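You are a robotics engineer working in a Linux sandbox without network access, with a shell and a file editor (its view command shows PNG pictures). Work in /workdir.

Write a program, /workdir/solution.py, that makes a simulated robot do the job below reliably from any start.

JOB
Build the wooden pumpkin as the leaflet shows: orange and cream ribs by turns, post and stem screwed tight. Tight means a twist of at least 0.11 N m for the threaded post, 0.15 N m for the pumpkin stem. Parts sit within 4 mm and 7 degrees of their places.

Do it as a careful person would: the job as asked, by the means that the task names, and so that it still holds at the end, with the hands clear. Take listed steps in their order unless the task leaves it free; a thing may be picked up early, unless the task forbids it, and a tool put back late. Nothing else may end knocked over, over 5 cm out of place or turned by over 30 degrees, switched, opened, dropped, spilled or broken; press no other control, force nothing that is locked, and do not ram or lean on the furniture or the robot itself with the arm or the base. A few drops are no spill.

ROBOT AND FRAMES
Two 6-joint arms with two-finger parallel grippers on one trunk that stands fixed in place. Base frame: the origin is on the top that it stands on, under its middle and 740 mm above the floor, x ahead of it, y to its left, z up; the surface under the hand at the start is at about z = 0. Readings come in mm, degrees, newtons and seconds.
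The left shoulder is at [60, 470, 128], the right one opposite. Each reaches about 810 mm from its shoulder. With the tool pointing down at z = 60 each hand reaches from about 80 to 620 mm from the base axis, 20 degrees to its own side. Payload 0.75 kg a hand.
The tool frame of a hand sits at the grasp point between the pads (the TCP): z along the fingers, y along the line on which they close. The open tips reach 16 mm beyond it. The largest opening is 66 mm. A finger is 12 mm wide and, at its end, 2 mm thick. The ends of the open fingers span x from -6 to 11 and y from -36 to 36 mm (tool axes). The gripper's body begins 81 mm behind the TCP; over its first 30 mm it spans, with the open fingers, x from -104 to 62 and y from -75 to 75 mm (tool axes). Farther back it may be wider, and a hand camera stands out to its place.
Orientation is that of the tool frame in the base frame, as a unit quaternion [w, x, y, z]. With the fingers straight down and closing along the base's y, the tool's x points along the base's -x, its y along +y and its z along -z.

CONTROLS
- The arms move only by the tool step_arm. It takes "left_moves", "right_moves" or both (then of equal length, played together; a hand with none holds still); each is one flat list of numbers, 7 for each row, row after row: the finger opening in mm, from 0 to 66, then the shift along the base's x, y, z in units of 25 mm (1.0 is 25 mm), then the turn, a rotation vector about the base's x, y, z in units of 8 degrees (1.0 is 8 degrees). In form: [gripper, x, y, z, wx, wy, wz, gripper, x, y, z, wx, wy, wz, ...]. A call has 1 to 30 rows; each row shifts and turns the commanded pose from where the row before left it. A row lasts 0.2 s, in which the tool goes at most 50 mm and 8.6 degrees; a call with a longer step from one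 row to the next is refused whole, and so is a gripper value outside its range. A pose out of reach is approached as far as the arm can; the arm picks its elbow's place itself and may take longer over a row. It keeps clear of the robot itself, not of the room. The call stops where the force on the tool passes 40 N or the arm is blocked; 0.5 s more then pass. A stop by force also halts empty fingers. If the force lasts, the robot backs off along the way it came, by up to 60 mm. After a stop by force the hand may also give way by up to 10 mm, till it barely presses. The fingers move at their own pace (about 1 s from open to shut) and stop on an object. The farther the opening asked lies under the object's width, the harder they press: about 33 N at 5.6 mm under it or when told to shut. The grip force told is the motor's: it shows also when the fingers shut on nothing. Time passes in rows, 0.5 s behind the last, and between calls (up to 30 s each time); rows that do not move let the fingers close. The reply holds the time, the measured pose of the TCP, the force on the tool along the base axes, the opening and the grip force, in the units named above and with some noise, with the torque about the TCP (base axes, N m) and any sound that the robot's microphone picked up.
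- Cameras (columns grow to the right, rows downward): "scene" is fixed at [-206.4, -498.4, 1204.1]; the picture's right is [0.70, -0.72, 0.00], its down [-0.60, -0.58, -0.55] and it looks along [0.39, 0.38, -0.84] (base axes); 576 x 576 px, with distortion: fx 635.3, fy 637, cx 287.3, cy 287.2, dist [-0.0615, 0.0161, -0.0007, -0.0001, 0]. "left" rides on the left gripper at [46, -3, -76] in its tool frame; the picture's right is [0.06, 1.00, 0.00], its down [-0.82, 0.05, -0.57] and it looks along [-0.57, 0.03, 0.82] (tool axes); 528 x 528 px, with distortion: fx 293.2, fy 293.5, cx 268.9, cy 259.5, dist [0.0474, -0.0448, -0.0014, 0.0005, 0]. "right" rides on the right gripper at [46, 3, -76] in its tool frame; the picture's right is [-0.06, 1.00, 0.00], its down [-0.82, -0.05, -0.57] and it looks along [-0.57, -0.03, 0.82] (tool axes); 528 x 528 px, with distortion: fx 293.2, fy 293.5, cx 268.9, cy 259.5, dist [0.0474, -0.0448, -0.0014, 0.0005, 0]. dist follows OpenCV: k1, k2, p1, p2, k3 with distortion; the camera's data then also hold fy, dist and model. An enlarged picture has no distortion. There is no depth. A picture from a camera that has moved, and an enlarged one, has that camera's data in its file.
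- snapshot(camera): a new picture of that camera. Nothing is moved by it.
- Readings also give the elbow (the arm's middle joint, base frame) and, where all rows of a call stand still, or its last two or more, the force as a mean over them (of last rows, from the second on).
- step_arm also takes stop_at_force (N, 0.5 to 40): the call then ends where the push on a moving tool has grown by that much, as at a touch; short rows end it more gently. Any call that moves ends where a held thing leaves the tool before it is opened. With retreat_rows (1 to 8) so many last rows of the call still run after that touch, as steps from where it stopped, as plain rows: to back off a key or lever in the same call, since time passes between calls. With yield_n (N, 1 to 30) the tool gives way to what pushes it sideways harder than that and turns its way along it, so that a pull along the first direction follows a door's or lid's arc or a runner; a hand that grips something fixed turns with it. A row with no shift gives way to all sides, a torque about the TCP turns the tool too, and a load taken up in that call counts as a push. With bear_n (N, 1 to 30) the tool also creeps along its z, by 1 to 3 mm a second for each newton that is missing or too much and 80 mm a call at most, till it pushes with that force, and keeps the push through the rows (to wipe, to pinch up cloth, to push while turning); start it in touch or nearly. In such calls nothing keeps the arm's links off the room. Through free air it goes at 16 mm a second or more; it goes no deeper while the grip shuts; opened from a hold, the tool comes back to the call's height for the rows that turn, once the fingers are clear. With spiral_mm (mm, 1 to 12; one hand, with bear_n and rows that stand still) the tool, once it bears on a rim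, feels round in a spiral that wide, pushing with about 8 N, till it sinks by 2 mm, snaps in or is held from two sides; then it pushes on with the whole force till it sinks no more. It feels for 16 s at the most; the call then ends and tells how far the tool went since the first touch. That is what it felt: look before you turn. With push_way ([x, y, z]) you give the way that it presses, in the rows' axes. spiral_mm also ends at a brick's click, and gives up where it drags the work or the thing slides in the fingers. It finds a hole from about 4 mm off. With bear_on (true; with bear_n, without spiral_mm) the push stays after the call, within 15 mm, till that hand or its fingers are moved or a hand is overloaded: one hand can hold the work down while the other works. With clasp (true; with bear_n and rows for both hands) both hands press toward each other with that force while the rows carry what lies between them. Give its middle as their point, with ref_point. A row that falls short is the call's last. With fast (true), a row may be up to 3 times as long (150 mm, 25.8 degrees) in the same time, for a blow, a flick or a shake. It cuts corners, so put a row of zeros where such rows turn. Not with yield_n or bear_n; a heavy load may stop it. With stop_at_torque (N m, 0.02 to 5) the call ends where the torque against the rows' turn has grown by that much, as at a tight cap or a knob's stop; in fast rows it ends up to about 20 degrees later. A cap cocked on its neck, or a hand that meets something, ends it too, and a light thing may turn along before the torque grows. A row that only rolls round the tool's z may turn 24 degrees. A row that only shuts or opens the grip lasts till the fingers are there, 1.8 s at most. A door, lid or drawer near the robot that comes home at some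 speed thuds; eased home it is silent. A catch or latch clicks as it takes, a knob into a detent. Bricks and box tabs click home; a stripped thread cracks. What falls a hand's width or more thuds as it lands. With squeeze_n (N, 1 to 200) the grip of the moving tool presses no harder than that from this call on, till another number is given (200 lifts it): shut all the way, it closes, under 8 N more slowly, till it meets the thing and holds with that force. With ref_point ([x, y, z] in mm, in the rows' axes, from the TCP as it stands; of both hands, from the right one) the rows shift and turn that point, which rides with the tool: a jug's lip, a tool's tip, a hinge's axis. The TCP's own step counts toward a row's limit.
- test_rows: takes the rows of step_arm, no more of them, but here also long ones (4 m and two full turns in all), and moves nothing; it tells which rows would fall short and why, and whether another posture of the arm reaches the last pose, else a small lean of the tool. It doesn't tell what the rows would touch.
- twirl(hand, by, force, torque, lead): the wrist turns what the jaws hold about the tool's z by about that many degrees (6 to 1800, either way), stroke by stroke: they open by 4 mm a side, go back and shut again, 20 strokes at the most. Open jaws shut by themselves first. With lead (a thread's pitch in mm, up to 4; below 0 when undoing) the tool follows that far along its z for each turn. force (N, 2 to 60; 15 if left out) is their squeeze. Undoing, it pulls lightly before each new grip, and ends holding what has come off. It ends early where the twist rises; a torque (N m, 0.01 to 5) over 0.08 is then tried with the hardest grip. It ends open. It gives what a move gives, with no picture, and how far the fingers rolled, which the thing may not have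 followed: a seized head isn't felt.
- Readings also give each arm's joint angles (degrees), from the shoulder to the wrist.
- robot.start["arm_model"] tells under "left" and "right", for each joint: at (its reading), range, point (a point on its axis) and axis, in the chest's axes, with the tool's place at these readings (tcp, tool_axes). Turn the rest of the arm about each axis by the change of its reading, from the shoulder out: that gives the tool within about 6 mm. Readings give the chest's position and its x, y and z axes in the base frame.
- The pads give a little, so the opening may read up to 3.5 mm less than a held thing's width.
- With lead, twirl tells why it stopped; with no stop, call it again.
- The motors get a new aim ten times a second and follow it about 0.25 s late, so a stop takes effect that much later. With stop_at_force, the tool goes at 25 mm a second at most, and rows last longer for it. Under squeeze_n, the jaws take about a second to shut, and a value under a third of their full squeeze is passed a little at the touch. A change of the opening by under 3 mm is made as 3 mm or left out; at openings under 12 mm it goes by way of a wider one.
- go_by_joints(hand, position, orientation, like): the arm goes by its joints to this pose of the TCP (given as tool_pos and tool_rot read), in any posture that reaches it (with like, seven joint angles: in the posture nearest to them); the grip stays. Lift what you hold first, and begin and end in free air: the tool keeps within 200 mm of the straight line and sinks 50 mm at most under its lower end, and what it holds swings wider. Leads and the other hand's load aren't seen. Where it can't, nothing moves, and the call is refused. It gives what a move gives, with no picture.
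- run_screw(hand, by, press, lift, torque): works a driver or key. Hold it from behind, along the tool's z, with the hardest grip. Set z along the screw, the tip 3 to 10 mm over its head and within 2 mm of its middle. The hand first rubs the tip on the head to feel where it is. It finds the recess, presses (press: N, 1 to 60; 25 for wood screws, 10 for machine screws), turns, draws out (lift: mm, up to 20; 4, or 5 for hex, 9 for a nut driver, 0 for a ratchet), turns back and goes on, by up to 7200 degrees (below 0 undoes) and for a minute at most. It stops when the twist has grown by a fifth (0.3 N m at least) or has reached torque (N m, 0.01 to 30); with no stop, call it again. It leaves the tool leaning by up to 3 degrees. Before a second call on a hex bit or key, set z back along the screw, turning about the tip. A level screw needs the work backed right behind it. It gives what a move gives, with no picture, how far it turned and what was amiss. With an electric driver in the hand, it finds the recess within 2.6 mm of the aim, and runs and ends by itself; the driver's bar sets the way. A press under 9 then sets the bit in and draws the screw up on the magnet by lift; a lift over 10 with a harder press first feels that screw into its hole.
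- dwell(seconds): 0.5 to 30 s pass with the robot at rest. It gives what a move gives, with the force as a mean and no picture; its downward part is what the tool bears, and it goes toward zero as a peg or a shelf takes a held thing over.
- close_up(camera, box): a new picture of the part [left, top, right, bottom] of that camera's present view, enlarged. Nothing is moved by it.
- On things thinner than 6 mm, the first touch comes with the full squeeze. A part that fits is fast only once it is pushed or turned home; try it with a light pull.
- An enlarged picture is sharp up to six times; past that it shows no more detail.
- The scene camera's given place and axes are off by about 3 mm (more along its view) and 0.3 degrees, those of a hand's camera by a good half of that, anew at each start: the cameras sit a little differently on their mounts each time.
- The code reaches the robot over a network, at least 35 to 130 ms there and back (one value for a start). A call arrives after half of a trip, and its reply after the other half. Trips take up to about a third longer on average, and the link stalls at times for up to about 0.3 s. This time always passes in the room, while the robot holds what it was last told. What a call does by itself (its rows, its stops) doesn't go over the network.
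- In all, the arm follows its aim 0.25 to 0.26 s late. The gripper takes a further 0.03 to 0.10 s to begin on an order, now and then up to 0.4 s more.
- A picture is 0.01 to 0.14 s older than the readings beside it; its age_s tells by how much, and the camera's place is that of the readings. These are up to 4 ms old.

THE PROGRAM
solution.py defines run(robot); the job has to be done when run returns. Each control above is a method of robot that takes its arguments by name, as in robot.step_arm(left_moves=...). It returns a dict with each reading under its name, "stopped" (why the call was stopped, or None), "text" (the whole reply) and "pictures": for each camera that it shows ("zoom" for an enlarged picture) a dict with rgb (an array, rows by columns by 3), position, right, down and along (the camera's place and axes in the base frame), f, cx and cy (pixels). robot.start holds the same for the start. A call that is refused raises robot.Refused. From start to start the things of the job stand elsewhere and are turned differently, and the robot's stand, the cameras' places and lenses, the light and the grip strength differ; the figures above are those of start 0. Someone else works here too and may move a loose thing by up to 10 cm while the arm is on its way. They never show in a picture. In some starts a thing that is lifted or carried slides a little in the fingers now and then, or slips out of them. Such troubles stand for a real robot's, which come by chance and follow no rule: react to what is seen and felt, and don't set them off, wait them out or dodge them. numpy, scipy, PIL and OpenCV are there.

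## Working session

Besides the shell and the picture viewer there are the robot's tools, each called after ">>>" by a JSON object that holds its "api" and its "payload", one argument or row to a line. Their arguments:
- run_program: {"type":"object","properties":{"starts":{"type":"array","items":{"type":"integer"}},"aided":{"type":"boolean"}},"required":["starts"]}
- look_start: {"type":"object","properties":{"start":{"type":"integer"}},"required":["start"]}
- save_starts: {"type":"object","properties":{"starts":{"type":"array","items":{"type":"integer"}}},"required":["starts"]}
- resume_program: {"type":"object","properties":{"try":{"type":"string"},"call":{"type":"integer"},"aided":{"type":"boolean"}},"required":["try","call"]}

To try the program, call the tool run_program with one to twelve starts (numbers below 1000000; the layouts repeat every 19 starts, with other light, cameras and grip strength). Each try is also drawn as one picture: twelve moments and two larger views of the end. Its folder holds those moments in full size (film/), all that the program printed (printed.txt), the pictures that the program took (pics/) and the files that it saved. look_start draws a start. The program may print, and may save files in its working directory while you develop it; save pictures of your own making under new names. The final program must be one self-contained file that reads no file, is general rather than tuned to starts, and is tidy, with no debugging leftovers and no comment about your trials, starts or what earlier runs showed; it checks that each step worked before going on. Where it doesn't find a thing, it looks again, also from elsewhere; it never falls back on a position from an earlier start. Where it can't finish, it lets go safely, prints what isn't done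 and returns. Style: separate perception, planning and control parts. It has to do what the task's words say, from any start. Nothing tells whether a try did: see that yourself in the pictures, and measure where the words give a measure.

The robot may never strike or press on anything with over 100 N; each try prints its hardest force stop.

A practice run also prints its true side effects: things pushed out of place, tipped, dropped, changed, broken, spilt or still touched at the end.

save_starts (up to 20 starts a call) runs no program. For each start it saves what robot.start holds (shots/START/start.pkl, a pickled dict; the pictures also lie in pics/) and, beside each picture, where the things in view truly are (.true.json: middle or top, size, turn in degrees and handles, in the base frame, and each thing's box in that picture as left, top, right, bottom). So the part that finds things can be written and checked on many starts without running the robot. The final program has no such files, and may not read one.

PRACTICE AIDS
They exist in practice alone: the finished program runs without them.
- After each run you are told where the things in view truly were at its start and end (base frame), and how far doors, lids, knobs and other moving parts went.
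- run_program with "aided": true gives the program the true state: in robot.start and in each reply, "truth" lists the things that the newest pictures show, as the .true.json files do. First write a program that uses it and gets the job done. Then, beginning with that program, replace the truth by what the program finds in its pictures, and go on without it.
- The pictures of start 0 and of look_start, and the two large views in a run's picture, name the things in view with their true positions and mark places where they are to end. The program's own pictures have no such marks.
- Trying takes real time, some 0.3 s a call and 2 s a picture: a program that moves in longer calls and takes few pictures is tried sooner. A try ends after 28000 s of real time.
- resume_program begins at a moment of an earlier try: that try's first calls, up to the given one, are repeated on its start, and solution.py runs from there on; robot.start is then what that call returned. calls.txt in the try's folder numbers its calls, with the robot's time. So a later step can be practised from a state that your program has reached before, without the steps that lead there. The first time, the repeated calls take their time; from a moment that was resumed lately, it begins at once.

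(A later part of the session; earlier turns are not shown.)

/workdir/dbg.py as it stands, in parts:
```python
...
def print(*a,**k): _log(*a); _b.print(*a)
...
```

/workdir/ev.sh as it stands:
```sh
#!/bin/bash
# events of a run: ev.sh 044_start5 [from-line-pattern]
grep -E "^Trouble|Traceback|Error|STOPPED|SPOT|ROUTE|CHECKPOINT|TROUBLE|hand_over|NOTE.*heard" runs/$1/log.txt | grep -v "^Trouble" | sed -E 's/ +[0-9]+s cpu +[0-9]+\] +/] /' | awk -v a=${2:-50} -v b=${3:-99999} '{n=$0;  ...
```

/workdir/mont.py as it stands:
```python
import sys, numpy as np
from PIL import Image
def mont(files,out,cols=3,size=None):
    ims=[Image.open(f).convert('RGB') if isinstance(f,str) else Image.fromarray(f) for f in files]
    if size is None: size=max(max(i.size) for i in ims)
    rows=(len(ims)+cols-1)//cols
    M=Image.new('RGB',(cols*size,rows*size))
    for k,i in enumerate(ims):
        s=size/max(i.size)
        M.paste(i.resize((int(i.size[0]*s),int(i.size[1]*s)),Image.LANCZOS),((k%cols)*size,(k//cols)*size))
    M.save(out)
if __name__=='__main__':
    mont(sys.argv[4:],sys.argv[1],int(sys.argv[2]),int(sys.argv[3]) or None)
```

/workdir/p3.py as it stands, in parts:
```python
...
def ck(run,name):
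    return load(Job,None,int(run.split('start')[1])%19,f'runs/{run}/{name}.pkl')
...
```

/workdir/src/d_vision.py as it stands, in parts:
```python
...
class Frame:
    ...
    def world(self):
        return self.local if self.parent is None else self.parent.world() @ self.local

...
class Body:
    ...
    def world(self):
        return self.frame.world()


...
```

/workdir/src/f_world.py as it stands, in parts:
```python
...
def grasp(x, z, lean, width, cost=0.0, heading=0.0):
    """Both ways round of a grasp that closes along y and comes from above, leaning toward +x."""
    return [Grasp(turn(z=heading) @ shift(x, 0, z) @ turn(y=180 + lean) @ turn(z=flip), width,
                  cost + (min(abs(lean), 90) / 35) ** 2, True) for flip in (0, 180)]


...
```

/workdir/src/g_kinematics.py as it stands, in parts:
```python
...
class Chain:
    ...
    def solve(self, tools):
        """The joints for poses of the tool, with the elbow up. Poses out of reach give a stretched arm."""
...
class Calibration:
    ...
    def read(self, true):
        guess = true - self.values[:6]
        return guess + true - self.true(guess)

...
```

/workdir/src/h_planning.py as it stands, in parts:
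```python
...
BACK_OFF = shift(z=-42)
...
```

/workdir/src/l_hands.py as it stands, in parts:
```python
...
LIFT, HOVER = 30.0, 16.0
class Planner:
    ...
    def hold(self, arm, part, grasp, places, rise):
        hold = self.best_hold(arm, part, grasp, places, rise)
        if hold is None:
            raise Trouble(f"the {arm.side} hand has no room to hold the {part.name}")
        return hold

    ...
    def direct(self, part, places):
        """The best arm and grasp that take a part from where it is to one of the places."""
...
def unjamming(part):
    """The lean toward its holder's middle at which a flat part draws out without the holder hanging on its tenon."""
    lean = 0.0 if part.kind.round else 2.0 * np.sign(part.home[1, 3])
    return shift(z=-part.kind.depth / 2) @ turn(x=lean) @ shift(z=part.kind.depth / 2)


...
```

```bash
cd /workdir && ./ev.sh 044_start6 280; echo; ./ev.sh 044_start8 55; echo; ./ev.sh 044_start9 280
```

```text
[315] CHECKPOINT s01 call 315
[315] ROUTE orange rib [('left', 1.1, [-8.0, 0.0, 117.0], 20)]
[388] CHECKPOINT s02 call 388
[388] ROUTE orange rib [('left', 3.8, [-28.0, 0.0, 116.0], 30)]
[413] STOPPED step_arm SABOTAGE orange rib at [379. 369.  53.]
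[413] TROUBLE in hover : the orange rib slipped out of the left hand
[414] TROUBLE in withdraw : the left arm can't go straight there
[440] SPOT left orange rib askew [362. 457.  20.] 104 true ([363.0, 451.0, 20.0], 104, [-2.0, 42.0])
[440] ROUTE orange rib [('left', 10.6, [30.0, 14.0, 58.0], 90), ('right', 1.3, [-8.0, 0.0, 117.0], 20)]
[461] hand_over orange rib
[533] CHECKPOINT s03 call 533
[533] ROUTE orange rib [('right', 0.3, [-8.0, 0.0, 117.0], 0)]
[589] CHECKPOINT s04 call 589
[589] ROUTE orange rib [('right', 1.3, [-8.0, 0.0, 117.0], 10)]
[614] STOPPED step_arm SABOTAGE orange rib at [ 464. -312.   50.]
[614] TROUBLE in hover : the orange rib slipped out of the right hand
[627] ROUTE orange rib [('right', 1.3, [-8.0, 0.0, 117.0], 10)]
[690] CHECKPOINT s05 call 690
[690] ROUTE cream rib [('left', 1.9, [-8.0, 0.0, 117.0], 20)]
[716] STOPPED step_arm SABOTAGE cream rib at [396. 329.  50.]
[716] TROUBLE in hover : the cream rib slipped out of the left hand
[765] SPOT left cream rib askew [440. 321. 140.] 34 true ([409.0, 302.0, 89.0], 22, [12.0, 166.0])
[765] ROUTE cream rib [('left', 2.2, [-8.0, 0.0, 117.0], 30)]
[773] TROUBLE in pick : the cream rib is not where it was
[819] SPOT left cream rib askew [433. 321. 133.] 34 true ([409.0, 302.0, 89.0], 22, [12.0, 166.0])
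[819] ROUTE cream rib [('left', 2.2, [-8.0, 0.0, 117.0], 30)]
[827] TROUBLE in pick : the cream rib is not where it was
[873] SPOT left cream rib askew [431. 332. 118.] 36 true ([409.0, 302.0, 89.0], 22, [12.0, 166.0])
[873] ROUTE cream rib [('left', 6.2, [-8.0, 0.0, 117.0], 30)]
[880] TROUBLE in pick : the cream rib is not where it was
[908] SPOT left cream rib  [415. 231.   3.] 90 true ([425.0, 284.0, 78.0], 2, [6.0, 150.0])

[ 70] STOPPED step_arm SABOTAGE post at [373. 232.  23.]
[ 70] TROUBLE in pick : the post slipped out of the left hand
[ 82] ROUTE post [('left', 1.3, [0.0, 0.0, 114.0], 20)]
[307] CHECKPOINT s01 call 307
[307] ROUTE orange rib [('left', 2.4, [-8.0, 0.0, 117.0], 10)]
[352] STOPPED step_arm SABOTAGE orange rib at [192.  38.  40.]
[363] ROUTE orange rib [('left', 2.3, [-8.0, 0.0, 117.0], 10)]
[411] CHECKPOINT s02 call 411
[411] ROUTE orange rib [('left', 0.7, [-8.0, 0.0, 117.0], 10)]
[437] STOPPED step_arm SABOTAGE orange rib at [453. 336.  49.]
[437] TROUBLE in hover : the orange rib slipped out of the left hand
[467] SPOT left orange rib askew [524. 343.  26.] 90 true ([528.0, 337.0, 25.0], 90, [22.0, 28.0])
[467] ROUTE orange rib [('left', 13.0, [21.0, -14.0, 26.0], 90), ('right', 2.1, [-8.0, 0.0, 117.0], 20)]
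[490] hand_over orange rib
[553] CHECKPOINT s03 call 553
[553] ROUTE orange rib [('right', 2.0, [-8.0, 0.0, 117.0], 0)]
[612] CHECKPOINT s04 call 612
[612] ROUTE orange rib [('right', 0.6, [-8.0, 0.0, 117.0], 10)]
[672] CHECKPOINT s05 call 672
[672] ROUTE cream rib [('left', 0.7, [-8.0, 0.0, 117.0], 20)]
[731] CHECKPOINT s06 call 731
[731] ROUTE cream rib [('left', 3.1, [-8.0, 0.0, 117.0], 10)]
[755] STOPPED step_arm SABOTAGE cream rib at [398. 263.  52.]
[755] NOTE step_arm heard : thud
[755] TROUBLE in hover : the cream rib slipped out of the left hand
[756] TROUBLE in withdraw : the left arm can't go straight there
[779] SPOT scene cream rib  [172.  92.   3.] 90 true ([183.0, 93.0, 3.0], 90, [0.0, 6.0])
[784] SPOT left cream rib  [181.  93.   3.] 90 true ([183.0, 93.0, 3.0], 90, [0.0, 6.0])

[331] CHECKPOINT s02 call 331
[331] ROUTE orange rib [('left', 2.5, [-8.0, 0.0, 117.0], 20)]
[353] STOPPED step_arm SABOTAGE orange rib at [443. 357.  52.]
[353] TROUBLE in hover : the orange rib slipped out of the left hand
[354] TROUBLE in withdraw : the left arm can't go straight there
[385] SPOT left orange rib askew [217. 159.  52.] 99 true ([228.0, 152.0, 51.0], 99, [-10.0, 111.0])
```

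```bash
cd /workdir && cat src/g_kinematics.py src/h_planning.py; sed -n '/CHECKPOINT s04/,/\[560/p' runs/044_start5/log.txt | grep -v TRUE | cut -c1-260 | head -20
```

```text
# =====================================================================================
# Planning: the arm's kinematics
# =====================================================================================

def spins(axis, angles):
    """Poses that turn by these angles about y (axis 1) or z (axis 2)."""
    a, b = (axis + 1) % 3, (axis + 2) % 3
    result = np.zeros(np.shape(angles) + (4, 4))
    result[..., axis, axis] = result[..., 3, 3] = 1
    result[..., a, a] = result[..., b, b] = np.cos(angles * DEG)
    result[..., b, a] = np.sin(angles * DEG)
    result[..., a, b] = -result[..., b, a]
    return result


class Chain:
    """Waist, shoulder, elbow and a three-joint wrist. The methods take one posture or pose, or many."""
    AXES = (2, 1, 1, 2, 1, 2)
    MOST_SWING, LEAST_BEND, LEAST_WRIST_BEND = 74.5, 20.0, 20.0

    def __init__(self, model, chest):
        used = [k for k, axis in enumerate(model["axis"]) if any(axis)]
        points = np.array(model["point"])[used] + chest
        self.shoulder, self.foot = points[1], np.eye(4)
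        waist, lean = bearing(points[4] - points[1]), model["at"][1]
        self.upper = (points[2] - points[1]) @ (turn(z=waist) @ turn(y=lean))[:3, :3] * [1, 0, 1]
        self.fore, self.palm = length(points[4] - points[2]), length(model["tcp"] + chest - points[4])
        self.steps = [shift(*self.shoulder), np.eye(4), shift(*self.upper), shift(z=self.fore), np.eye(4),
                      shift(z=self.palm)]
        self.outward = np.sign(self.shoulder[1])
        self.low, self.high = (np.array(model["range"])[used] + [4, -4]).T
        self.low[0], self.high[0] = -self.MOST_SWING, self.MOST_SWING
        self.low[2], self.low[4] = self.LEAST_BEND, self.LEAST_WRIST_BEND

    def links(self, joints):
        """The poses of the six links; the last one is the tool's."""
        result, link = [], self.foot
        for axis, step, angles in zip(self.AXES, self.steps, np.moveaxis(np.asarray(joints, float), -1, 0)):
            link = link @ step @ spins(axis, angles)
            result.append(link)
        return np.stack(result, -3)

    def tool(self, joints):
        return self.links(joints)[..., 5, :, :]

    def solve(self, tools):
        """The joints for poses of the tool, with the elbow up. Poses out of reach give a stretched arm."""
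        tools = inverse(self.foot) @ tools
        wrist = tools[..., :3, 3] - self.palm * tools[..., :3, 2] - self.shoulder
        upper, crook, span = length(self.upper), np.arctan2(self.upper[0], self.upper[2]), length(wrist)
        bend = np.arccos(np.clip((span ** 2 - upper ** 2 - self.fore ** 2) / (2 * upper * self.fore), -1, 1))
        lean = (np.arctan2(length(wrist[..., :2]), wrist[..., 2])
                - np.arctan2(self.fore * np.sin(bend), upper + self.fore * np.cos(bend)))
        waist = np.arctan2(wrist[..., 1], wrist[..., 0])
        rest = np.swapaxes(spins(2, waist / DEG) @ spins(1, (lean + bend) / DEG), -1, -2) @ tools
        return np.stack([waist, lean - crook, bend + crook, np.arctan2(rest[..., 1, 2], rest[..., 0, 2]),
                         np.arccos(np.clip(rest[..., 2, 2], -1, 1)),
                         np.arctan2(rest[..., 2, 1], -rest[..., 2, 0])], -1) / DEG

    def room(self, joints):
        """How many degrees the nearest joint is from its limit."""
        return np.minimum(joints - self.low, self.high - joints).min(-1)

    def axes(self, links):
        return np.stack([links[..., k, :3, axis] for k, axis in enumerate(self.AXES)], -2)

    def loads(self, joints):
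        """The torque of the arm's weight on each joint, in N m."""
        links = self.links(joints)
        places, result = links[..., :3, 3], 0
        gripper = (places[..., 4, :] + places[..., 5, :]) / 2
        for place, weight, bearers in ((places[..., 2, :], 8, 2), (places[..., 4, :], 6, 3), (gripper, 8, 5)):
            moments = np.cross(place[..., None, :] - places, -weight * UP / 1000)
            result = result + (moments * self.axes(links)).sum(-1) * (np.arange(6) < bearers)
        return result


class Calibration:
    """How an arm truly is: its joints' offsets, their give under load, its camera's mount and the place of its foot."""
    SPREAD = np.array([1e-3, 0.5, 0.5, 3, 3, 3] + [1e-3, 0.025, 0.03, 0.25, 0.25, 1e-3] + [1.7] * 3 + [0.17] * 3
                      + [9, 5, 2.5, 0.2, 0.5, 0.9])

    def __init__(self, nominal, mount):
        self.chain, self.given_mount, self.sightings = copy.copy(nominal), mount, []
        self.adopt(np.zeros(len(self.SPREAD)))

    def adopt(self, values):
        self.values, self.mount = values, self.given_mount @ from_twist(values[12:18])
        self.chain.foot = shift(*self.chain.shoulder) @ from_twist(values[18:]) @ shift(*-self.chain.shoulder)

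    def true(self, read):
        return read + self.values[:6] + self.values[6:12] * self.chain.loads(read)

    def read(self, true):
        guess = true - self.values[:6]
        return guess + true - self.true(guess)

    def learn(self, read, camera, covariance):
        """Fit the arm to all the poses in which its camera has been seen, this one included."""
        weight = np.linalg.inv(np.linalg.cholesky(covariance + np.diag([0.3] * 3 + [0.1] * 3) ** 2))
        self.sightings.append((read, inverse(camera), weight))

        def misfits(values):
            self.adopt(values * self.SPREAD)
            return np.concatenate([values] + [weight @ to_twist(back @ self.chain.tool(self.true(read)) @ self.mount)
                                              for read, back, weight in self.sightings])

        misfits(least_squares(misfits, self.values / self.SPREAD, loss="soft_l1", f_scale=2.5, max_nfev=12).x)


# =====================================================================================
# Planning: clear paths, viewpoints and grasps
# =====================================================================================

OPEN, FINGERTIPS = 66.0, (0, 0, 16)
LEVERS = np.array([8.0, 8.0, 7.0, 3.5, 4.5, 2.0])
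UPPER_ARM = np.array([(0, 0, z, 42) for z in (70, 120, 170, 220, 265)] + [(25, 0, 295, 42)], float)
FOREARM = np.array([(0, 0, 0, 46), (0, 0, 50, 42), (0, 0, 100, 36), (0, 0, 145, 36), (0, 0, 190, 40),
                    (0, 0, 240, 46), (0, 0, 295, 50)], float)
PALM = np.array([(0, 0, -170, 42), (-8, 0, -122, 36), (49, 0, -81, 18), (-58, 0, -124, 25),
                 *((-89, y, -113, 27) for y in (-10, 10)),
                 *((x, y, -88, 21) for x in (-15, 13) for y in (-63, -38, -13, 13, 38, 63))], float)
FINGER = np.array([(side * (6 + 0.33 * depth - radius), radius, 16 - depth, radius)
                   for depth, radius in ((1.5, 1.5), (6, 2.2), (11, 3.2), (17, 4.4), (24, 5.8), (33, 7.6), (44, 9.8),
                                         (57, 12.4), (75, 16)) for side in (-1, 0, 1)])


def hand_balls(opening):
    """The gripper as balls (x, y, z, radius) in the tool frame."""
    finger = FINGER + [0, opening / 2, 0, 0]
    return np.r_[PALM, finger, finger * [1, -1, 1, 1]]


def placed(balls, places):
    """The balls in each of these poses."""
    middles = balls[:, :3] @ np.swapaxes(places[..., :3, :3], -1, -2) + places[..., None, :3, 3]
    return np.concatenate([middles, np.broadcast_to(balls[:, 3:], middles.shape[:-1] + (1,))], -1)


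def arm_balls(chain, joints, opening):
    links = chain.links(joints)
    return np.concatenate([placed(UPPER_ARM, links[..., 1, :, :]), placed(FOREARM, links[..., 2, :, :]),
                           placed(hand_balls(opening), links[..., 5, :, :])], -2)


def gaps(balls, others):
    """The least gap between each set of balls and the other set, or the other sets one by one."""
    squares = ((balls[..., :3] ** 2).sum(-1)[..., None] + (others[..., :3] ** 2).sum(-1)[..., None, :]
               - 2 * balls[..., :3] @ np.swapaxes(others[..., :3], -1, -2))
    return (np.sqrt(np.maximum(squares, 0)) - balls[..., 3:] - others[..., None, :, 3]).min((-1, -2))


def travel_length(joints):
    """About how far the hand goes when the joints change by so much."""
    return length(joints * LEVERS)


def between(start, goal, step):
    count = int(travel_length(goal - start) / step) + 2
    return start + np.linspace(0, 1, count)[:, None] * (goal - start)


class Space:
    """The room that an arm has among some bodies and the other arm's balls, with the points of its load."""
    FAR, MARGIN = 40.0, 22.0
    TABLE_WIDTH, TABLE_DEPTH, SIDE_HEIGHT, FLOOR = 590.0, 740.0, 230.0, -4.0

    def __init__(self, chain, opening, bodies, others, load=np.zeros((0, 3))):
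        self.chain, self.opening, self.others = chain, opening, others
        self.load = np.c_[load, np.ones(len(load))]
        self.bodies = [(body.shape, inverse(body.world()), carry(body.world(), body.shape.middle)) for body in bodies]

    def clearance(self, joints):
        joints = np.atleast_2d(joints)
        balls = np.concatenate([arm_balls(self.chain, joints, self.opening), placed(self.load, self.chain.tool(joints))], 1)
        upper, balls = balls[:, :len(UPPER_ARM)], balls[:, len(UPPER_ARM):]
        x, y, z, radius = np.moveaxis(balls, -1, 0)
        sides = np.maximum(self.TABLE_WIDTH - np.abs(y), z - self.SIDE_HEIGHT)
        room = np.minimum(np.min([z - self.FLOOR, self.TABLE_DEPTH - x, sides], 0) - radius, self.FAR)
        for shape, into, middle in self.bodies:
            near = length(balls[..., :3] - middle) - radius - shape.radius < room
            if near.any():
                room[near] = np.minimum(room[near], shape.distance(carry(into, balls[near, :3])) - radius[near])
        room = np.minimum(room.min(1), gaps(balls[:, len(FOREARM):], upper))
        return np.minimum(room, gaps(balls, self.others)) if len(self.others) else room

    def path(self, start, goal, random):
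        """Postures from start to goal that keep clear, less so near cramped ends; None if none are found."""
        ends = np.array([start, goal])
        end_room = self.clearance(ends) - 2

        def clear(one, other):
            for joints in (between(one, other, 45.0), between(one, other, 8.0)):
                need = (end_room + 0.12 * travel_length(joints[:, None] - ends)).min(1)
                if (self.clearance(joints) < np.minimum(need, self.MARGIN)).any():
                    return False
            return True

        corners = [start, goal] if clear(start, goal) else self._explore(start, goal, clear, random)
        if corners is None:
            return None
        for _ in range(30 if len(corners) > 2 else 0):
            dense = [joints for pair in zip(corners, corners[1:]) for joints in between(*pair, 60.0)[:-1]] + [goal]
            one, other = sorted(random.integers(len(dense), size=2))
            if other > one + 1 and clear(dense[one], dense[other]):
                corners = dense[:one + 1] + dense[other:]
        return np.concatenate([between(*pair, 4.0)[:-1] for pair in zip(corners, corners[1:])] + [[goal]])

    def _explore(self, start, goal, clear, random):
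        """Grow trees of clear moves from both ends till they meet."""
        trees = [[(start, None)], [(goal, None)]]

        def nearest(tree, joints):
            return tree[np.argmin(travel_length(np.array([node[0] for node in tree]) - joints))]

        def branch(node):
            return [] if node is None else [node[0]] + branch(node[1])

        for count in range(900):
            tree, other = trees[count % 2], trees[1 - count % 2]
            aim = tree[random.integers(len(tree))][0] + random.normal(size=6) * random.choice([15, 50, 120]) / LEVERS
            aim = np.clip(aim + random.random() * np.array([0, -14, 5, 0, 9, 0]), self.chain.low, self.chain.high)
            parent = nearest(tree, aim)
            if clear(parent[0], aim):
                tree.append((aim, parent))
                meeting = nearest(other, aim)
                if clear(aim, meeting[0]):
                    corners = branch(tree[-1])[::-1] + branch(meeting)
                    return corners[::-1] if count % 2 else corners
        return None


def straight(chain, start, goal):
    """Postures that take the tool along the straight line between two poses."""
    twist = to_twist(inverse(start) @ goal)
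    parts = np.linspace(0, 1, int(length(twist) / 2) + 2)
    return chain.solve(np.array([start @ from_twist(part * twist) for part in parts]))


def strain(chain, joints):
    """A cost that grows toward the joints' limits and is infinite beyond them."""
    room = chain.room(joints)
    return np.where(room < 0, np.inf, (np.maximum(18 - room, 0) / 10) ** 2)


def viewpoints(chain, mount, target, distances, elevations, rolls=(0,)):
    """The postures in which the hand's camera has the target just beyond the open fingers, and the tool's poses."""
    tools = np.array([
        shift(*target) @ turn(z=heading) @ turn(y=90 + elevation) @ turn(z=roll) @ shift(z=-distance) @ turn(y=12)
        @ shift(*-mount[:3, 3]) for heading in range(0, 360, 15) for elevation in elevations
        for distance in distances for roll in rolls])
    joints = chain.solve(tools)
    reached = chain.room(joints) > 3
    return joints[reached], tools[reached]


def opening_for(grasp):
    return min(OPEN, grasp.width + 20)


Hold = namedtuple("Hold", "cost grasp place joints")
BACK_OFF = shift(z=-42)


def holds(chain, kind, grasps, places, rise):
    """For each grasp, the ways that an arm can hold a part at one of the places, come there and lift it; best first."""
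    places = np.array([place @ spin for place in places for spin in kind.turns])
    tools = places[None] @ np.array([grasp.place for grasp in grasps])[:, None]
    joints = chain.solve(np.array([tools, tools @ BACK_OFF, shift(z=rise) @ tools]))
    costs = strain(chain, joints).mean(0) + (joints[0, ..., 5] / 130) ** 2 + (joints[0, ..., 3] / 100) ** 2
    costs[np.abs(joints - joints[0]).max((0, -1)) > 45] = np.inf
    return [[Hold(costs[g, p], grasp, places[p], joints[:, g, p]) for p in np.argsort(costs[g]) if costs[g, p] < np.inf]
            for g, grasp in enumerate(grasps)]


def clear_hold(choices, chain, bodies):
    """The best of some holds, all with one grasp. The less room the hand has, the more a hold costs."""
    if not choices:
        return None
    space = Space(chain, opening_for(choices[0].grasp), bodies, ())
    room = space.clearance(np.concatenate([hold.joints[:2] for hold in choices])).reshape(-1, 2).min(1)
    return min((hold._replace(cost=hold.cost + (max(0, 9 - gap) / 4) ** 2)
                for hold, gap in zip(choices, room) if gap > -3), key=first, default=None)


def leave_room(given, taken):
    """Whether two hands can hold a part by these grasps, come there and leave."""
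    hands = [placed(hand_balls(opening_for(grasp)), np.array([grasp.place, grasp.place @ BACK_OFF])).reshape(-1, 4)
             for grasp in (given, taken)]
    return gaps(*hands) > 3


def meetings(giver, given, taker, taken, random):
    """Postures in which two arms hold one part by the grasps `given` and `taken`, and drawn back; best first."""
    places = np.tile(np.eye(4), (6000, 1, 1))
    places[:, :3, :3] = Rotation.random(len(places), random_state=random).as_matrix()
    places[:, :3, 3] = random.uniform((260, -120, 260), (430, 120, 380), (len(places), 3))
    places = places @ inverse(taken.place)
    giving, taking = (chain.solve(np.array([places @ grasp.place, places @ grasp.place @ BACK_OFF @ BACK_OFF]))
                      for chain, grasp in ((giver, given), (taker, taken)))
    costs = sum(strain(chain, joints).sum(0) + (joints[0, :, 3:] ** 2 / [100 ** 2, 200 ** 2, 130 ** 2]).sum(1)
                + np.where(np.abs(joints[1] - joints[0]).max(1) > 45, np.inf, 0)
                for chain, joints in ((giver, giving), (taker, taking)))
    return [(giving[:, k], taking[:, k]) for k in np.argsort(costs)[:60] if costs[k] < np.inf]


def parking_postures(chain, eye, count=3):
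    """Raised postures that hide little of the table from an eye; each shows most of what the ones before hide."""
    postures = np.array([(chain.outward * swing, lean, 68 - lean, 0, 100, 0)
                         for swing in (0, 25, 45, 62) for lean in (-40, -15, 5)], float)
    points = np.concatenate([ground_spots((330, 0), (230, 460), 25) + height * UP for height in (0, 120)])
    weights = 1 + 4 * (length(points[:, :2] - (240, -30)) < 150)
    hidden = np.array([Blockers(balls=arm_balls(chain, joints, OPEN)).hide(points, eye) for joints in postures])
    chosen, unseen = [], np.ones(len(points), bool)
    for _ in range(count):
        costs = hidden @ (weights * (unseen + 0.05)) + 3 * np.abs(np.abs(postures[:, 0]) - 25) / 25
        chosen.append(next(k for k in np.argsort(costs) if k not in chosen))
        unseen &= hidden[chosen[-1]]
    return postures[chosen]


[533   672s cpu  36] CHECKPOINT s04 call 533
[533   672s cpu  36]    ROUTE orange rib [('right', 3.5, [-8.0, 0.0, 117.0], 20)]
[533   672s cpu  36] pick orange rib
[535   678s cpu  36]   fit f0535_87 rack:0.91 rib:0.87 rib:0.92 rib:0.95 | short rack[ 0.1  0.8 -0.  -0.  -0.   0.1]
[537   682s cpu  36]   fit f0537_88 rack:0.88 rib:0.91 rib:0.92 rib:0.89 | short rack[-0.  -0.6 -0.   0.  -0.   0. ] right[ 0.3 -0.1 -0.9 -0.1 -0.1 -0. ]
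[537   682s cpu  36] TROUBLE in pick : the right arm can't go straight there
Trouble: the right arm can't go straight there.
[537   682s cpu  36] recover
[537   682s cpu  36] withdraw left
[537   682s cpu  36] withdraw right
[540   696s cpu  37] take_stock
[541   696s cpu  37]   fit f0541_89 base:0.90 rib:0.91 rib:0.91 rib:0.93 post:0.84 | cam[ 0. -0. -2.  0.  0. -0.]
[541   696s cpu  37]    confirm ['scene'] base 0.9  [209.66 -77.53  24.  ] 0
[542   696s cpu  37]   fit f0542_90 rack:0.94 rib:0.93 rib:0.95 | long rack[ 1.9  0.6 -0.   0.   0.  -0.1]
[542   696s cpu  37]    confirm ['scene'] long rack 0.94  [393.05 287.99  -0.  ] 0
[543   696s cpu  37]   fit f0543_91 rack:0.76 rib:0.94 rib:0.95 rib:0.92 | short rack[ 2.1  1.  -0.   0.  -0.  -0.2]
[543   696s cpu  37]    confirm ['scene'] short rack 0.89  [ 501.69 -270.19   -0.  ] 0
[544   696s cpu  37]   fit f0544_92 block:0.88 leaf:0.92 leaf:0.92 | leaf block[ 2.3  1.4 -0.   0.   0.   0.1]
[544   696s cpu  37]    confirm ['scene'] leaf block 0.91  [ 277.89 -353.95   -0.  ] 0
[545   696s cpu  37]   fit f0545_93 crown:0.92 | crown[-0.5 -2.8 -0.   0.   0.  -0. ]
```

```bash
cd /workdir && grep -E "^\[9(6[0-9]|7[0-9]) " runs/044_start5/log.txt | grep -v TRUE | cut -c1-200; python3 mont.py m.jpg 4 400 $(ls runs/044_start5/f097[0-9]* | head -12)
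```

```text
[960  1210s cpu  79]   fit f0960_186 base:0.90 rib:0.93 rib:0.94 rib:0.92 rib:0.90 rib:0.91 rib:0.92 rib:0.90 rib:0.93 post:0.86 | orange rib[-0.1 -0.5 -0.2 -0.1 -0.3 -0.6] cream rib[ 0.1 -0.4 -0.  -1
[960  1210s cpu  79]    confirm ['scene'] base 0.91  [210.96 -80.48  24.  ] 0
[961  1210s cpu  79]   fit f0961_187 rack:0.81 | long rack[ 0.7  5.7 -0.   0.   0.  -0. ]
[961  1210s cpu  79]    confirm ['scene'] long rack 0.81  [393.4  284.06  -0.  ] 0
[962  1210s cpu  79]   fit f0962_188 rack:0.69 | short rack[-0.4  3.2 -0.   0.  -0.  -0. ]
[962  1210s cpu  79]    confirm ['scene'] short rack 0.69  [ 502.64 -273.58   -0.  ] 0
[963  1210s cpu  79]   fit f0963_189 block:0.88 leaf:0.93 leaf:0.91 | leaf block[-0.2  2.9 -0.   0.   0.   0.1]
[963  1210s cpu  79]    confirm ['scene'] leaf block 0.9  [ 279.15 -356.84   -0.  ] 0
[964  1210s cpu  79]   fit f0964_190 stem:0.90 | stem[-0.9 -2.7  0.  -0.   0.  12.9]
[964  1210s cpu  79]    confirm ['scene'] stem 0.9  [ 226.77 -226.26    0.  ] 0
[966  1210s cpu  79]   fit f0966_191 crown:0.91 | crown[ 0.4 -2.5 -0.   0.  -0.   8.6]
[966  1210s cpu  79]   rims f0966_191 crown 576:[0.01 0.05 0.86] 0.25
[966  1210s cpu  79]   fit f0966_192 crown:0.91 | 
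[966  1210s cpu  79]   rims f0966_192 crown 576:[0.95 1.14 1.3 ] 0.92
[966  1210s cpu  79]   fit f0966_193 crown:0.73 | crown[ -2.3   9.8   0.    0.    0.  -19.3]
[966  1210s cpu  79]   rims f0966_193 crown 576:[0.   0.02 0.05] 0.02
[966  1210s cpu  79]   fit f0966_194 crown:0.72 | 
[966  1210s cpu  79]   rims f0966_194 crown 576:[0.02 0.06 0.29] 0.27
[966  1210s cpu  79]    confirm ['scene'] crown 0.91  [199.63 214.53  -0.  ] 0
[966  1210s cpu  79]    SPOT scene crown  [200. 215.  10.] 0 true ([200.0, 218.0, 11.0], 0, [0.0, 21.0])
[969  1216s cpu  80]   fit f0969_195 crown:0.71 | crown[ 0.  -2.1 -0.  -0.   0.  -2.1] left[-0.1 -0.   0.3  0.   0.8  0. ]
[969  1216s cpu  80]   rims f0969_195 crown 528:[0.   0.06 0.1 ] 0.17
[969  1216s cpu  80]   fit f0969_196 crown:0.72 | crown[ 0.1 -1.5  0.  -0.  -0.  -0.7]
[969  1216s cpu  80]   rims f0969_196 crown 528:[0.17 0.52 0.63] 0.69
[969  1216s cpu  80]    confirm ['left'] crown 0.64  [197.97 219.73  21.  ] 180
[972  1216s cpu  90]   fit f0972_197 crown:0.86/0.60 | crown[-1.7 -0.3 -1.2  0.1  3.5 -2. ] left[-0.1  1.   0.2 -0.1 -0.3  0.3] cam[-0.1  0.1 -1.  -0.  -0.1 -0. ]
[972  1216s cpu  90]   rims f0972_197 crown 528:[0.   0.07 0.43] 576:[0.   0.06 0.51] 0.27
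[972  1216s cpu  90]   fit f0972_198 crown:0.91/0.54 | crown[-0.   0.4  0.3  1.7 -0.5 -0.2] left[ 0.8  0.6  0.2  0.2 -0.2  0.6] cam[ 0.   0.1 -1.3 -0.  -0.  -0. ]
[972  1216s cpu  90]   rims f0972_198 crown 528:[0.5  0.58 0.71] 576:[0.   0.14 0.89] 0.74
[972  1216s cpu  90]   fit f0972_199 crown:0.85/0.58 | crown[ 1.5 -1.5 -0.4 -3.2 -3.8 -1.2] left[ 0.2  1.   0.2 -0.1 -0.4  0. ] cam[-0.1  0.1 -1.4 -0.  -0.1 -0. ]
[972  1216s cpu  90]   rims f0972_199 crown 528:[0.   0.06 0.43] 576:[0.01 0.06 0.27] 0.26
[972  1216s cpu  90]   fit f0972_200 crown:0.91/0.53 | crown[-0.1  0.3  0.4  1.3 -0.6 -0.4] left[ 0.8  0.6  0.3  0.2 -0.2  0.5] cam[ 0.   0.1 -1.4 -0.  -0.  -0. ]
[972  1216s cpu  90]   rims f0972_200 crown 528:[0.51 0.58 0.71] 576:[0.   0.13 0.9 ] 0.74
[972  1216s cpu  90]   fit f0972_201 crown:0.73/0.51 | crown[ 0.8  1.8  0.2  0.9 -4.9 14.7] left[-0.   1.   0.  -0.1 -0.3 -0.7] cam[-0.1  0.1 -1.1 -0.1 -0.1  0. ]
[972  1216s cpu  90]   rims f0972_201 crown 528:[0.   0.26 0.51] 576:[0.04 0.07 0.32] 0.43
[972  1216s cpu  90]   fit f0972_202 crown:0.70/0.47 | crown[-0.3  3.6 -2.4 13.6 -0.3 -3.7] left[-0.5 -0.6  0.6  0.1  0.  -0.7]
[972  1216s cpu  90]   rims f0972_202 crown 528:[0.49 0.58 0.74] 576:[0.   0.09 0.47] 0.67
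[972  1216s cpu  90]   fit f0972_203 crown:0.89/0.60 | crown[ 1.4  0.3 -0.1  2.  -5.2  0.8] left[ 0.2  1.3  0.3 -0.  -0.4  0.1] cam[-0.1  0.1 -1.8 -0.  -0.1 -0. ]
[972  1216s cpu  90]   rims f0972_203 crown 528:[0.   0.06 0.44] 576:[0.02 0.06 0.81] 0.28
[972  1216s cpu  90]   fit f0972_204 crown:0.92/0.56 | crown[ 0.  -0.6  0.3 -1.   0.3 -0.2] left[ 0.9  0.9  0.4  0.4 -0.3  0.1] cam[ 0.   0.1 -1.9 -0.  -0.  -0. ]
[972  1216s cpu  90]   rims f0972_204 crown 528:[0.5  0.58 0.72] 576:[0.   0.11 0.81] 0.73
[972  1216s cpu  90]   fit f0972_205 crown:0.64/0.51 | crown[  2.1   2.6   1.1  11.1   5.  -14.7] left[-0.1  0.7  0.3 -0.3  0.2  0.5] cam[-0.1  0.1 -1.4 -0.  -0.1 -0. ]
[972  1216s cpu  90]   rims f0972_205 crown 528:[0.   0.11 0.36] 576:[0.04 0.09 0.94] 0.4
[972  1216s cpu  90]   fit f0972_206 crown:0.72/0.42 | crown[ 1.6  2.8  0.7  8.2 -1.9 -3.8]
[972  1216s cpu  90]   rims f0972_206 crown 528:[0.14 0.26 0.51] 576:[0.08 0.84 1.06] 0.64
[972  1216s cpu  90]   fit f0972_207 crown:0.86/0.53 | crown[ 0.9 -1.   0.8  0.5 -0.7 -4. ] left[ 0.5  1.4 -0.6 -0.1 -0.4  0.3] cam[-0.1  0.2 -0.9 -0.1 -0.1 -0. ]
[972  1216s cpu  90]   rims f0972_207 crown 528:[0.   0.06 0.08] 576:[0.01 0.05 0.38] 0.22
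[972  1216s cpu  90]   fit f0972_208 crown:0.79/0.56 | crown[ 0.8  0.1 -0.2 -0.5 -1.7 -1.4]
[972  1216s cpu  90]   rims f0972_208 crown 528:[0.49 0.58 0.72] 576:[0.   0.12 0.81] 0.7
[972  1216s cpu  90]   fit f0972_209 crown:0.81/0.58 | crown[ 1.3 -1.   0.5  0.7  0.2 -0. ] left[-0.3  1.2 -0.3 -0.1 -0.2  0.2] cam[-0.1  0.1 -0.7 -0.1 -0.1 -0. ]
[972  1216s cpu  90]   rims f0972_209 crown 528:[0.   0.06 0.08] 576:[0.   0.06 0.37] 0.24
[972  1216s cpu  91]   fit f0972_210 crown:0.83/0.55 | crown[ 0.2 -0.1  0.1 -0.9  0.1 -1.2]
[972  1216s cpu  91]   rims f0972_210 crown 528:[0.49 0.58 0.71] 576:[0.01 0.14 0.8 ] 0.7
[972  1216s cpu  91]   fit f0972_211 crown:0.83/0.59 | crown[-1.   1.8 -0.5  3.2  5.1  9.4] left[-0.   1.2  0.3 -0.1 -0.2 -0. ] cam[-0.1  0.1 -1.3 -0.  -0.1 -0. ]
[972  1216s cpu  91]   rims f0972_211 crown 528:[0.   0.06 0.47] 576:[0.02 0.07 0.8 ] 0.36
[972  1216s cpu  91]   fit f0972_212 crown:0.90/0.60 | crown[-0.2 -0.9  0.3 -2.5  0.5 -1. ] left[ 0.7  0.9  0.2  0.5 -0.2  0.1] cam[ 0.   0.1 -1.5 -0.  -0.  -0. ]
[972  1216s cpu  91]   rims f0972_212 crown 528:[0.5  0.58 0.72] 576:[0.02 0.1  0.8 ] 0.71
[972  1216s cpu  91]    confirm ['left', 'scene'] crown 0.0 askew [197.97 219.73  21.  ] 180
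[972  1216s cpu  91]    SPOT left crown  [198. 220.  10.] 180 true ([200.0, 218.0, 11.0], 0, [0.0, 21.0])
[972  1216s cpu  93]    ROUTE crown [('left', 8.6, [-0.0, 0.0, 5.0], 180), ('right', 2.3, [1.0, -2.0, 21.0], 15)]
[972  1216s cpu  93] pick crown
[974  1236s cpu  93]   fit f0974_213 crown:0.85 | crown[-1.6  0.9 -0.  -0.  -0.  -0.6] left[-0.2  0.2  1.4 -0.7 -0.1 -0. ]
[974  1236s cpu  93]   rims f0974_213 crown 528:[0.2  0.55 1.1 ] 0.71
[976  1242s cpu  93]   fit f0976_214 crown:0.85 | crown[-1.  1. -0. -0. -0.  4.] left[ 0.2 -0.1  1.2  0.2  0.4 -0. ]
[976  1242s cpu  93]   rims f0976_214 crown 528:[0.06 0.13 0.41] 0.39
[976  1242s cpu  93]   fit f0976_215 crown:0.75 | crown[-0.4  1.3  0.   0.  -0.  -0.4] left[ 0.2 -0.2 -1.  -1.2 -0.3 -0. ]
[976  1242s cpu  93]   rims f0976_215 crown 528:[0.07 0.14 0.4 ] 0.44
```

View /workdir/m.jpg

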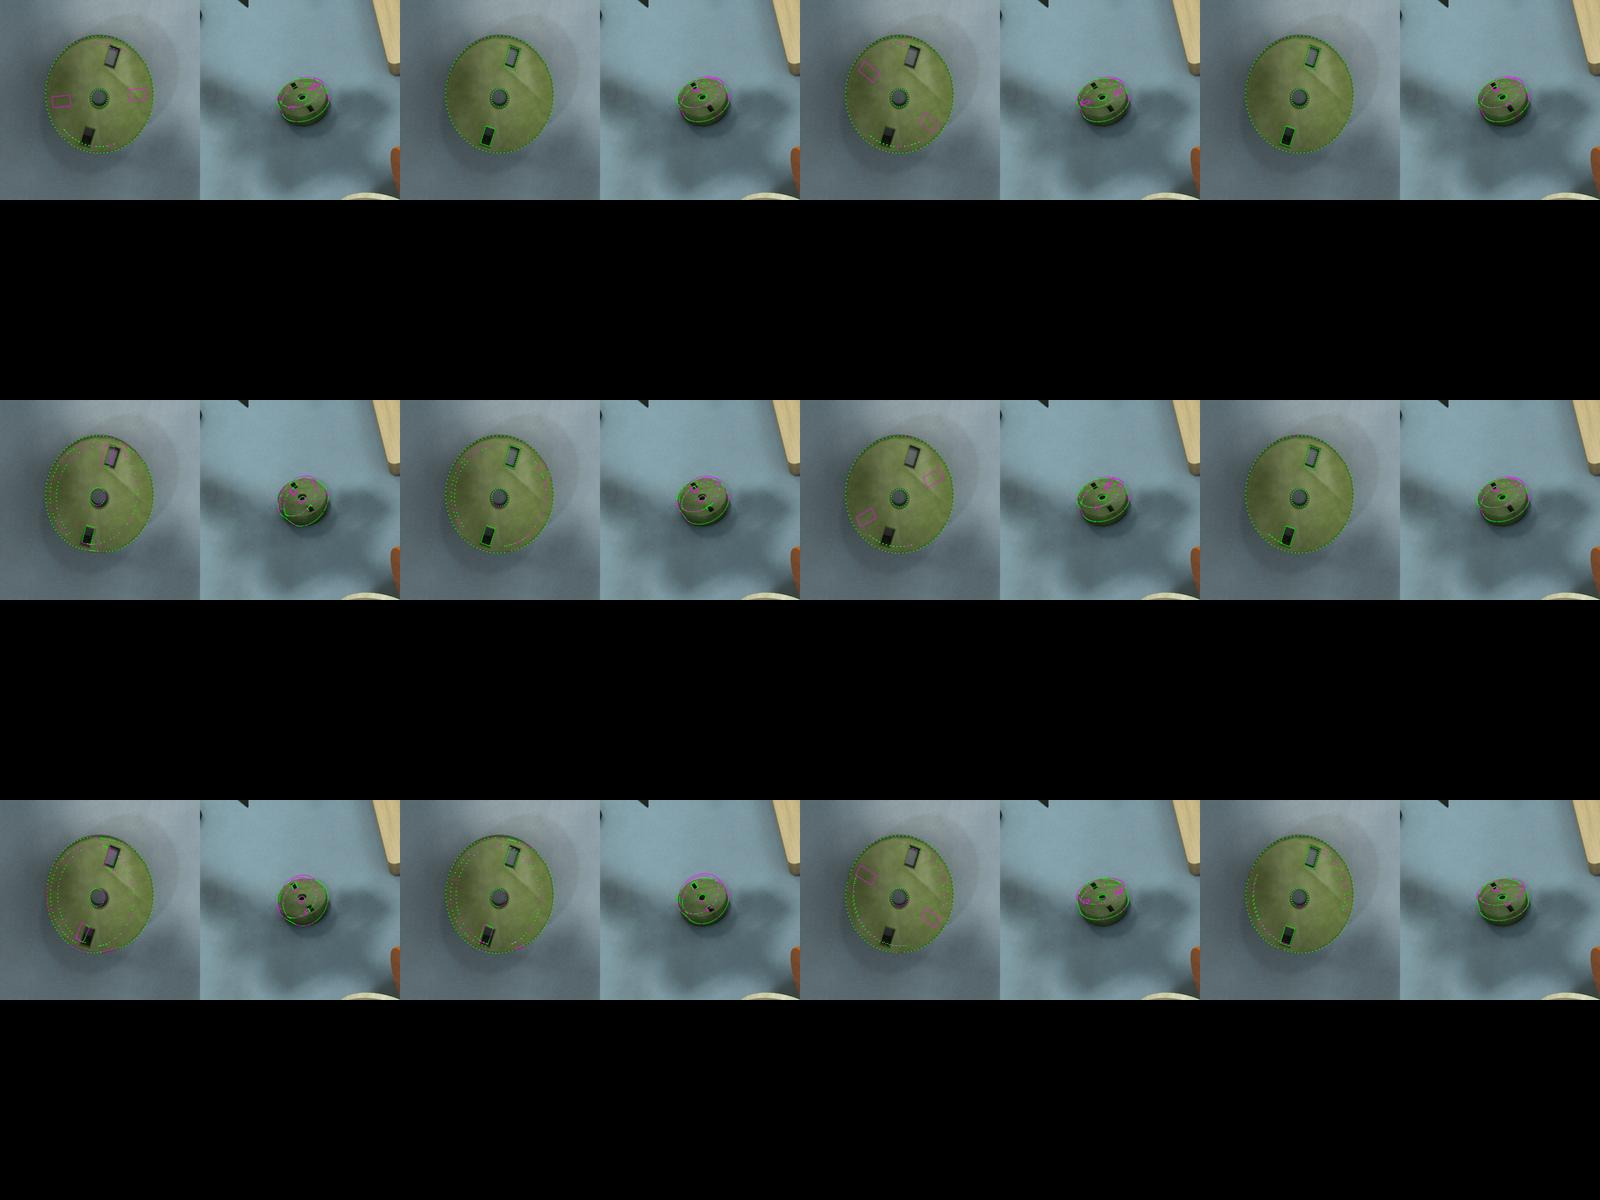

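```bash
cd /workdir && cat p3.py | head -40; cat p6.py
```

```text
exec(open('p1.py').read().split("if __name__")[0])
_s=say; exec(open('dbg.py').read().split("def dump")[1].split("_creep=")[0].join(["def dump",""]))
import pickle as _pickle
class Spy:
    def __init__(s,r): pass
def ck(run,name):
    return load(Job,None,int(run.split('start')[1])%19,f'runs/{run}/{name}.pkl')
def limit(w,arm,part,g,joints):
    balls=arm_balls(arm.chain,joints,opening_for(g))[len(UPPER_ARM):]; res=[]
    for t in w.things:
        if t is part or w.carrier(t) in w.missing: continue
        d=t.body.shape.distance(carry(inverse(t.world()),balls[:,:3]))-balls[:,3]; res.append((float(d.min().round(1)),t.name,carry(inverse(arm.chain.tool(joints)),balls[d.argmin(),:3]).round().tolist()))
    return sorted(res,key=first)[:2]
if __name__=='__main__':
    c=ck('038_start5','s06'); w=c.world
    for r in w.ribs:
        if r in w.mounted: continue
        print(r.name,r.holder.name,round(bearing((w.base.world()@c.shares[r])[:3,0])),[round(float(c.planner.direct(r,[w.base.world()@s]).cost),1) for s in RIB_SEATS])
    print([round(bearing((w.base.world()@s)[:3,0])) for s in RIB_SEATS],[ (r.name,round(bearing(r.world()[:3,0]))) for r in w.mounted])
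    r=[r for r in w.ribs if r not in w.mounted][0]; k=r.kind
    for arm in c.arms:
        picks=holds(arm.chain,k,k.grasps,[r.world()],LIFT); puts=holds(arm.chain,k,k.grasps,[w.base.world()@c.shares[r]],32)
        for g,a,b in zip(k.grasps,picks,puts):
            if a and b: print(arm.side,g.place[:3,3],round(180-tilt(g.place)),round(a[0].cost,1),round(b[0].cost,1),limit(w,arm,r,g,a[0].joints[0])[:1],limit(w,arm,r,g,b[0].joints[0]))
exec(open('p1.py').read().split("if __name__")[0])
from PIL import Image
def pic(f):
    d=json.load(open(f+'.json')); d['rgb']=np.array(Image.open(f+'.png').convert('RGB')); return d
if __name__=='__main__':
    r=R(); r.start=pickle.load(open('shots/17/start.pkl','rb')); c=Job(r); w=c.world
    for a in c.arms: a.joints=c.parks[a][0]
    p=pic('runs/041_start17/pics/006_scene'); print(p.keys())
    v=View(p,c.eyes.scene.frame,c.eyes.scene.lens.table_colour); print(v.table_colour)
    o=find_leaflet(v,v.covered(balls=c.eyes.balls())); print(o.tolist())
    w.place_leaflet(o)
    f=c.eyes.search(v,w.base,c.eyes.TABLE); print(f[0][0],f[0][1][:3,3])
    z=View(pic('runs/041_start17/pics/008_zoom'),c.eyes.scene.frame,v.table_colour); w.base.frame.put(f[0][1]); w.missing.remove(w.base)
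    fit=c.eyes.fit([z],[w.base],9); print(fit.changes,fit.support(w.base.body),[(len(k.points),k.hits().sum()) for k in fit.contours], z.features[260,200]-v.table_colour)
    im=v.rgb.copy(); im[v.covered(w.fixtures[3:])]//=2
    cv2.imwrite('m.jpg',np.hstack([im[...,::-1],np.dstack([v.mask('paper')*255]*3),np.dstack([v.mask('walnut')*255]*3)]))
```

```bash
cd /workdir && cat > p7.py <<'E'
exec(open('p3.py').read().split("if __name__=='__main__':\n    c=ck")[0])
c=ck('044_start5','s04'); w=c.world
r=[r for r in w.ribs if r not in w.mounted and r.material=='orange'][0]
leg=c.planner.direct(r,[w.base.world()@c.shares[r]]); print(leg.cost,leg.arm.side)
h=c.planner.hold(leg.arm,r,leg.grasp,[r.world()],LIFT); print(h.joints.round(1)); ch=leg.arm.chain; print(ch.low,ch.high)
t=r.world()@unjamming(r)@leg.grasp.place; print(ch.solve(np.array([t,t@BACK_OFF])).round(1))
E
python3 p7.py
```

```text
3.503465317667329 right
[[ 19.   37.7  51.5  10.7 106.6  34.4]
 [ 18.2  43.6  33.2  11.4 119.   36.2]
 [ 19.   38.2  44.8  11.1 112.7  35.7]]
[ -74.5 -100.    20.  -171.    20.  -171. ] [ 74.5  66.  174.  171.  122.  171. ]
[[ 20.   39.5  48.3   9.4 108.9  35.9]
 [ 19.3  47.4  26.1  10.4 123.1  37.9]]
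```

```bash
cd /workdir && ls runs/044_start9/film | tail -3; python3 - <<'E'
import cv2,glob,numpy as np
out=[]
for r,n in (('044_start6',765),('044_start6',908),('044_start8',784),('044_start9',385)):
    fs=[f for f in sorted(glob.glob(f'runs/{r}/f*.jpg')) if int(f.split('/f')[-1][:4])==n]
    im=cv2.imread(fs[0]); im=np.pad(im,((0,0),(0,1056-im.shape[1]),(0,0))); out.append(cv2.resize(im,(800,400)))
cv2.imwrite('m.jpg',np.vstack([np.hstack(out[:2]),np.hstack(out[2:])]))
E
```

```text
09_383s.png
10_482s.png
11_528s.png
```

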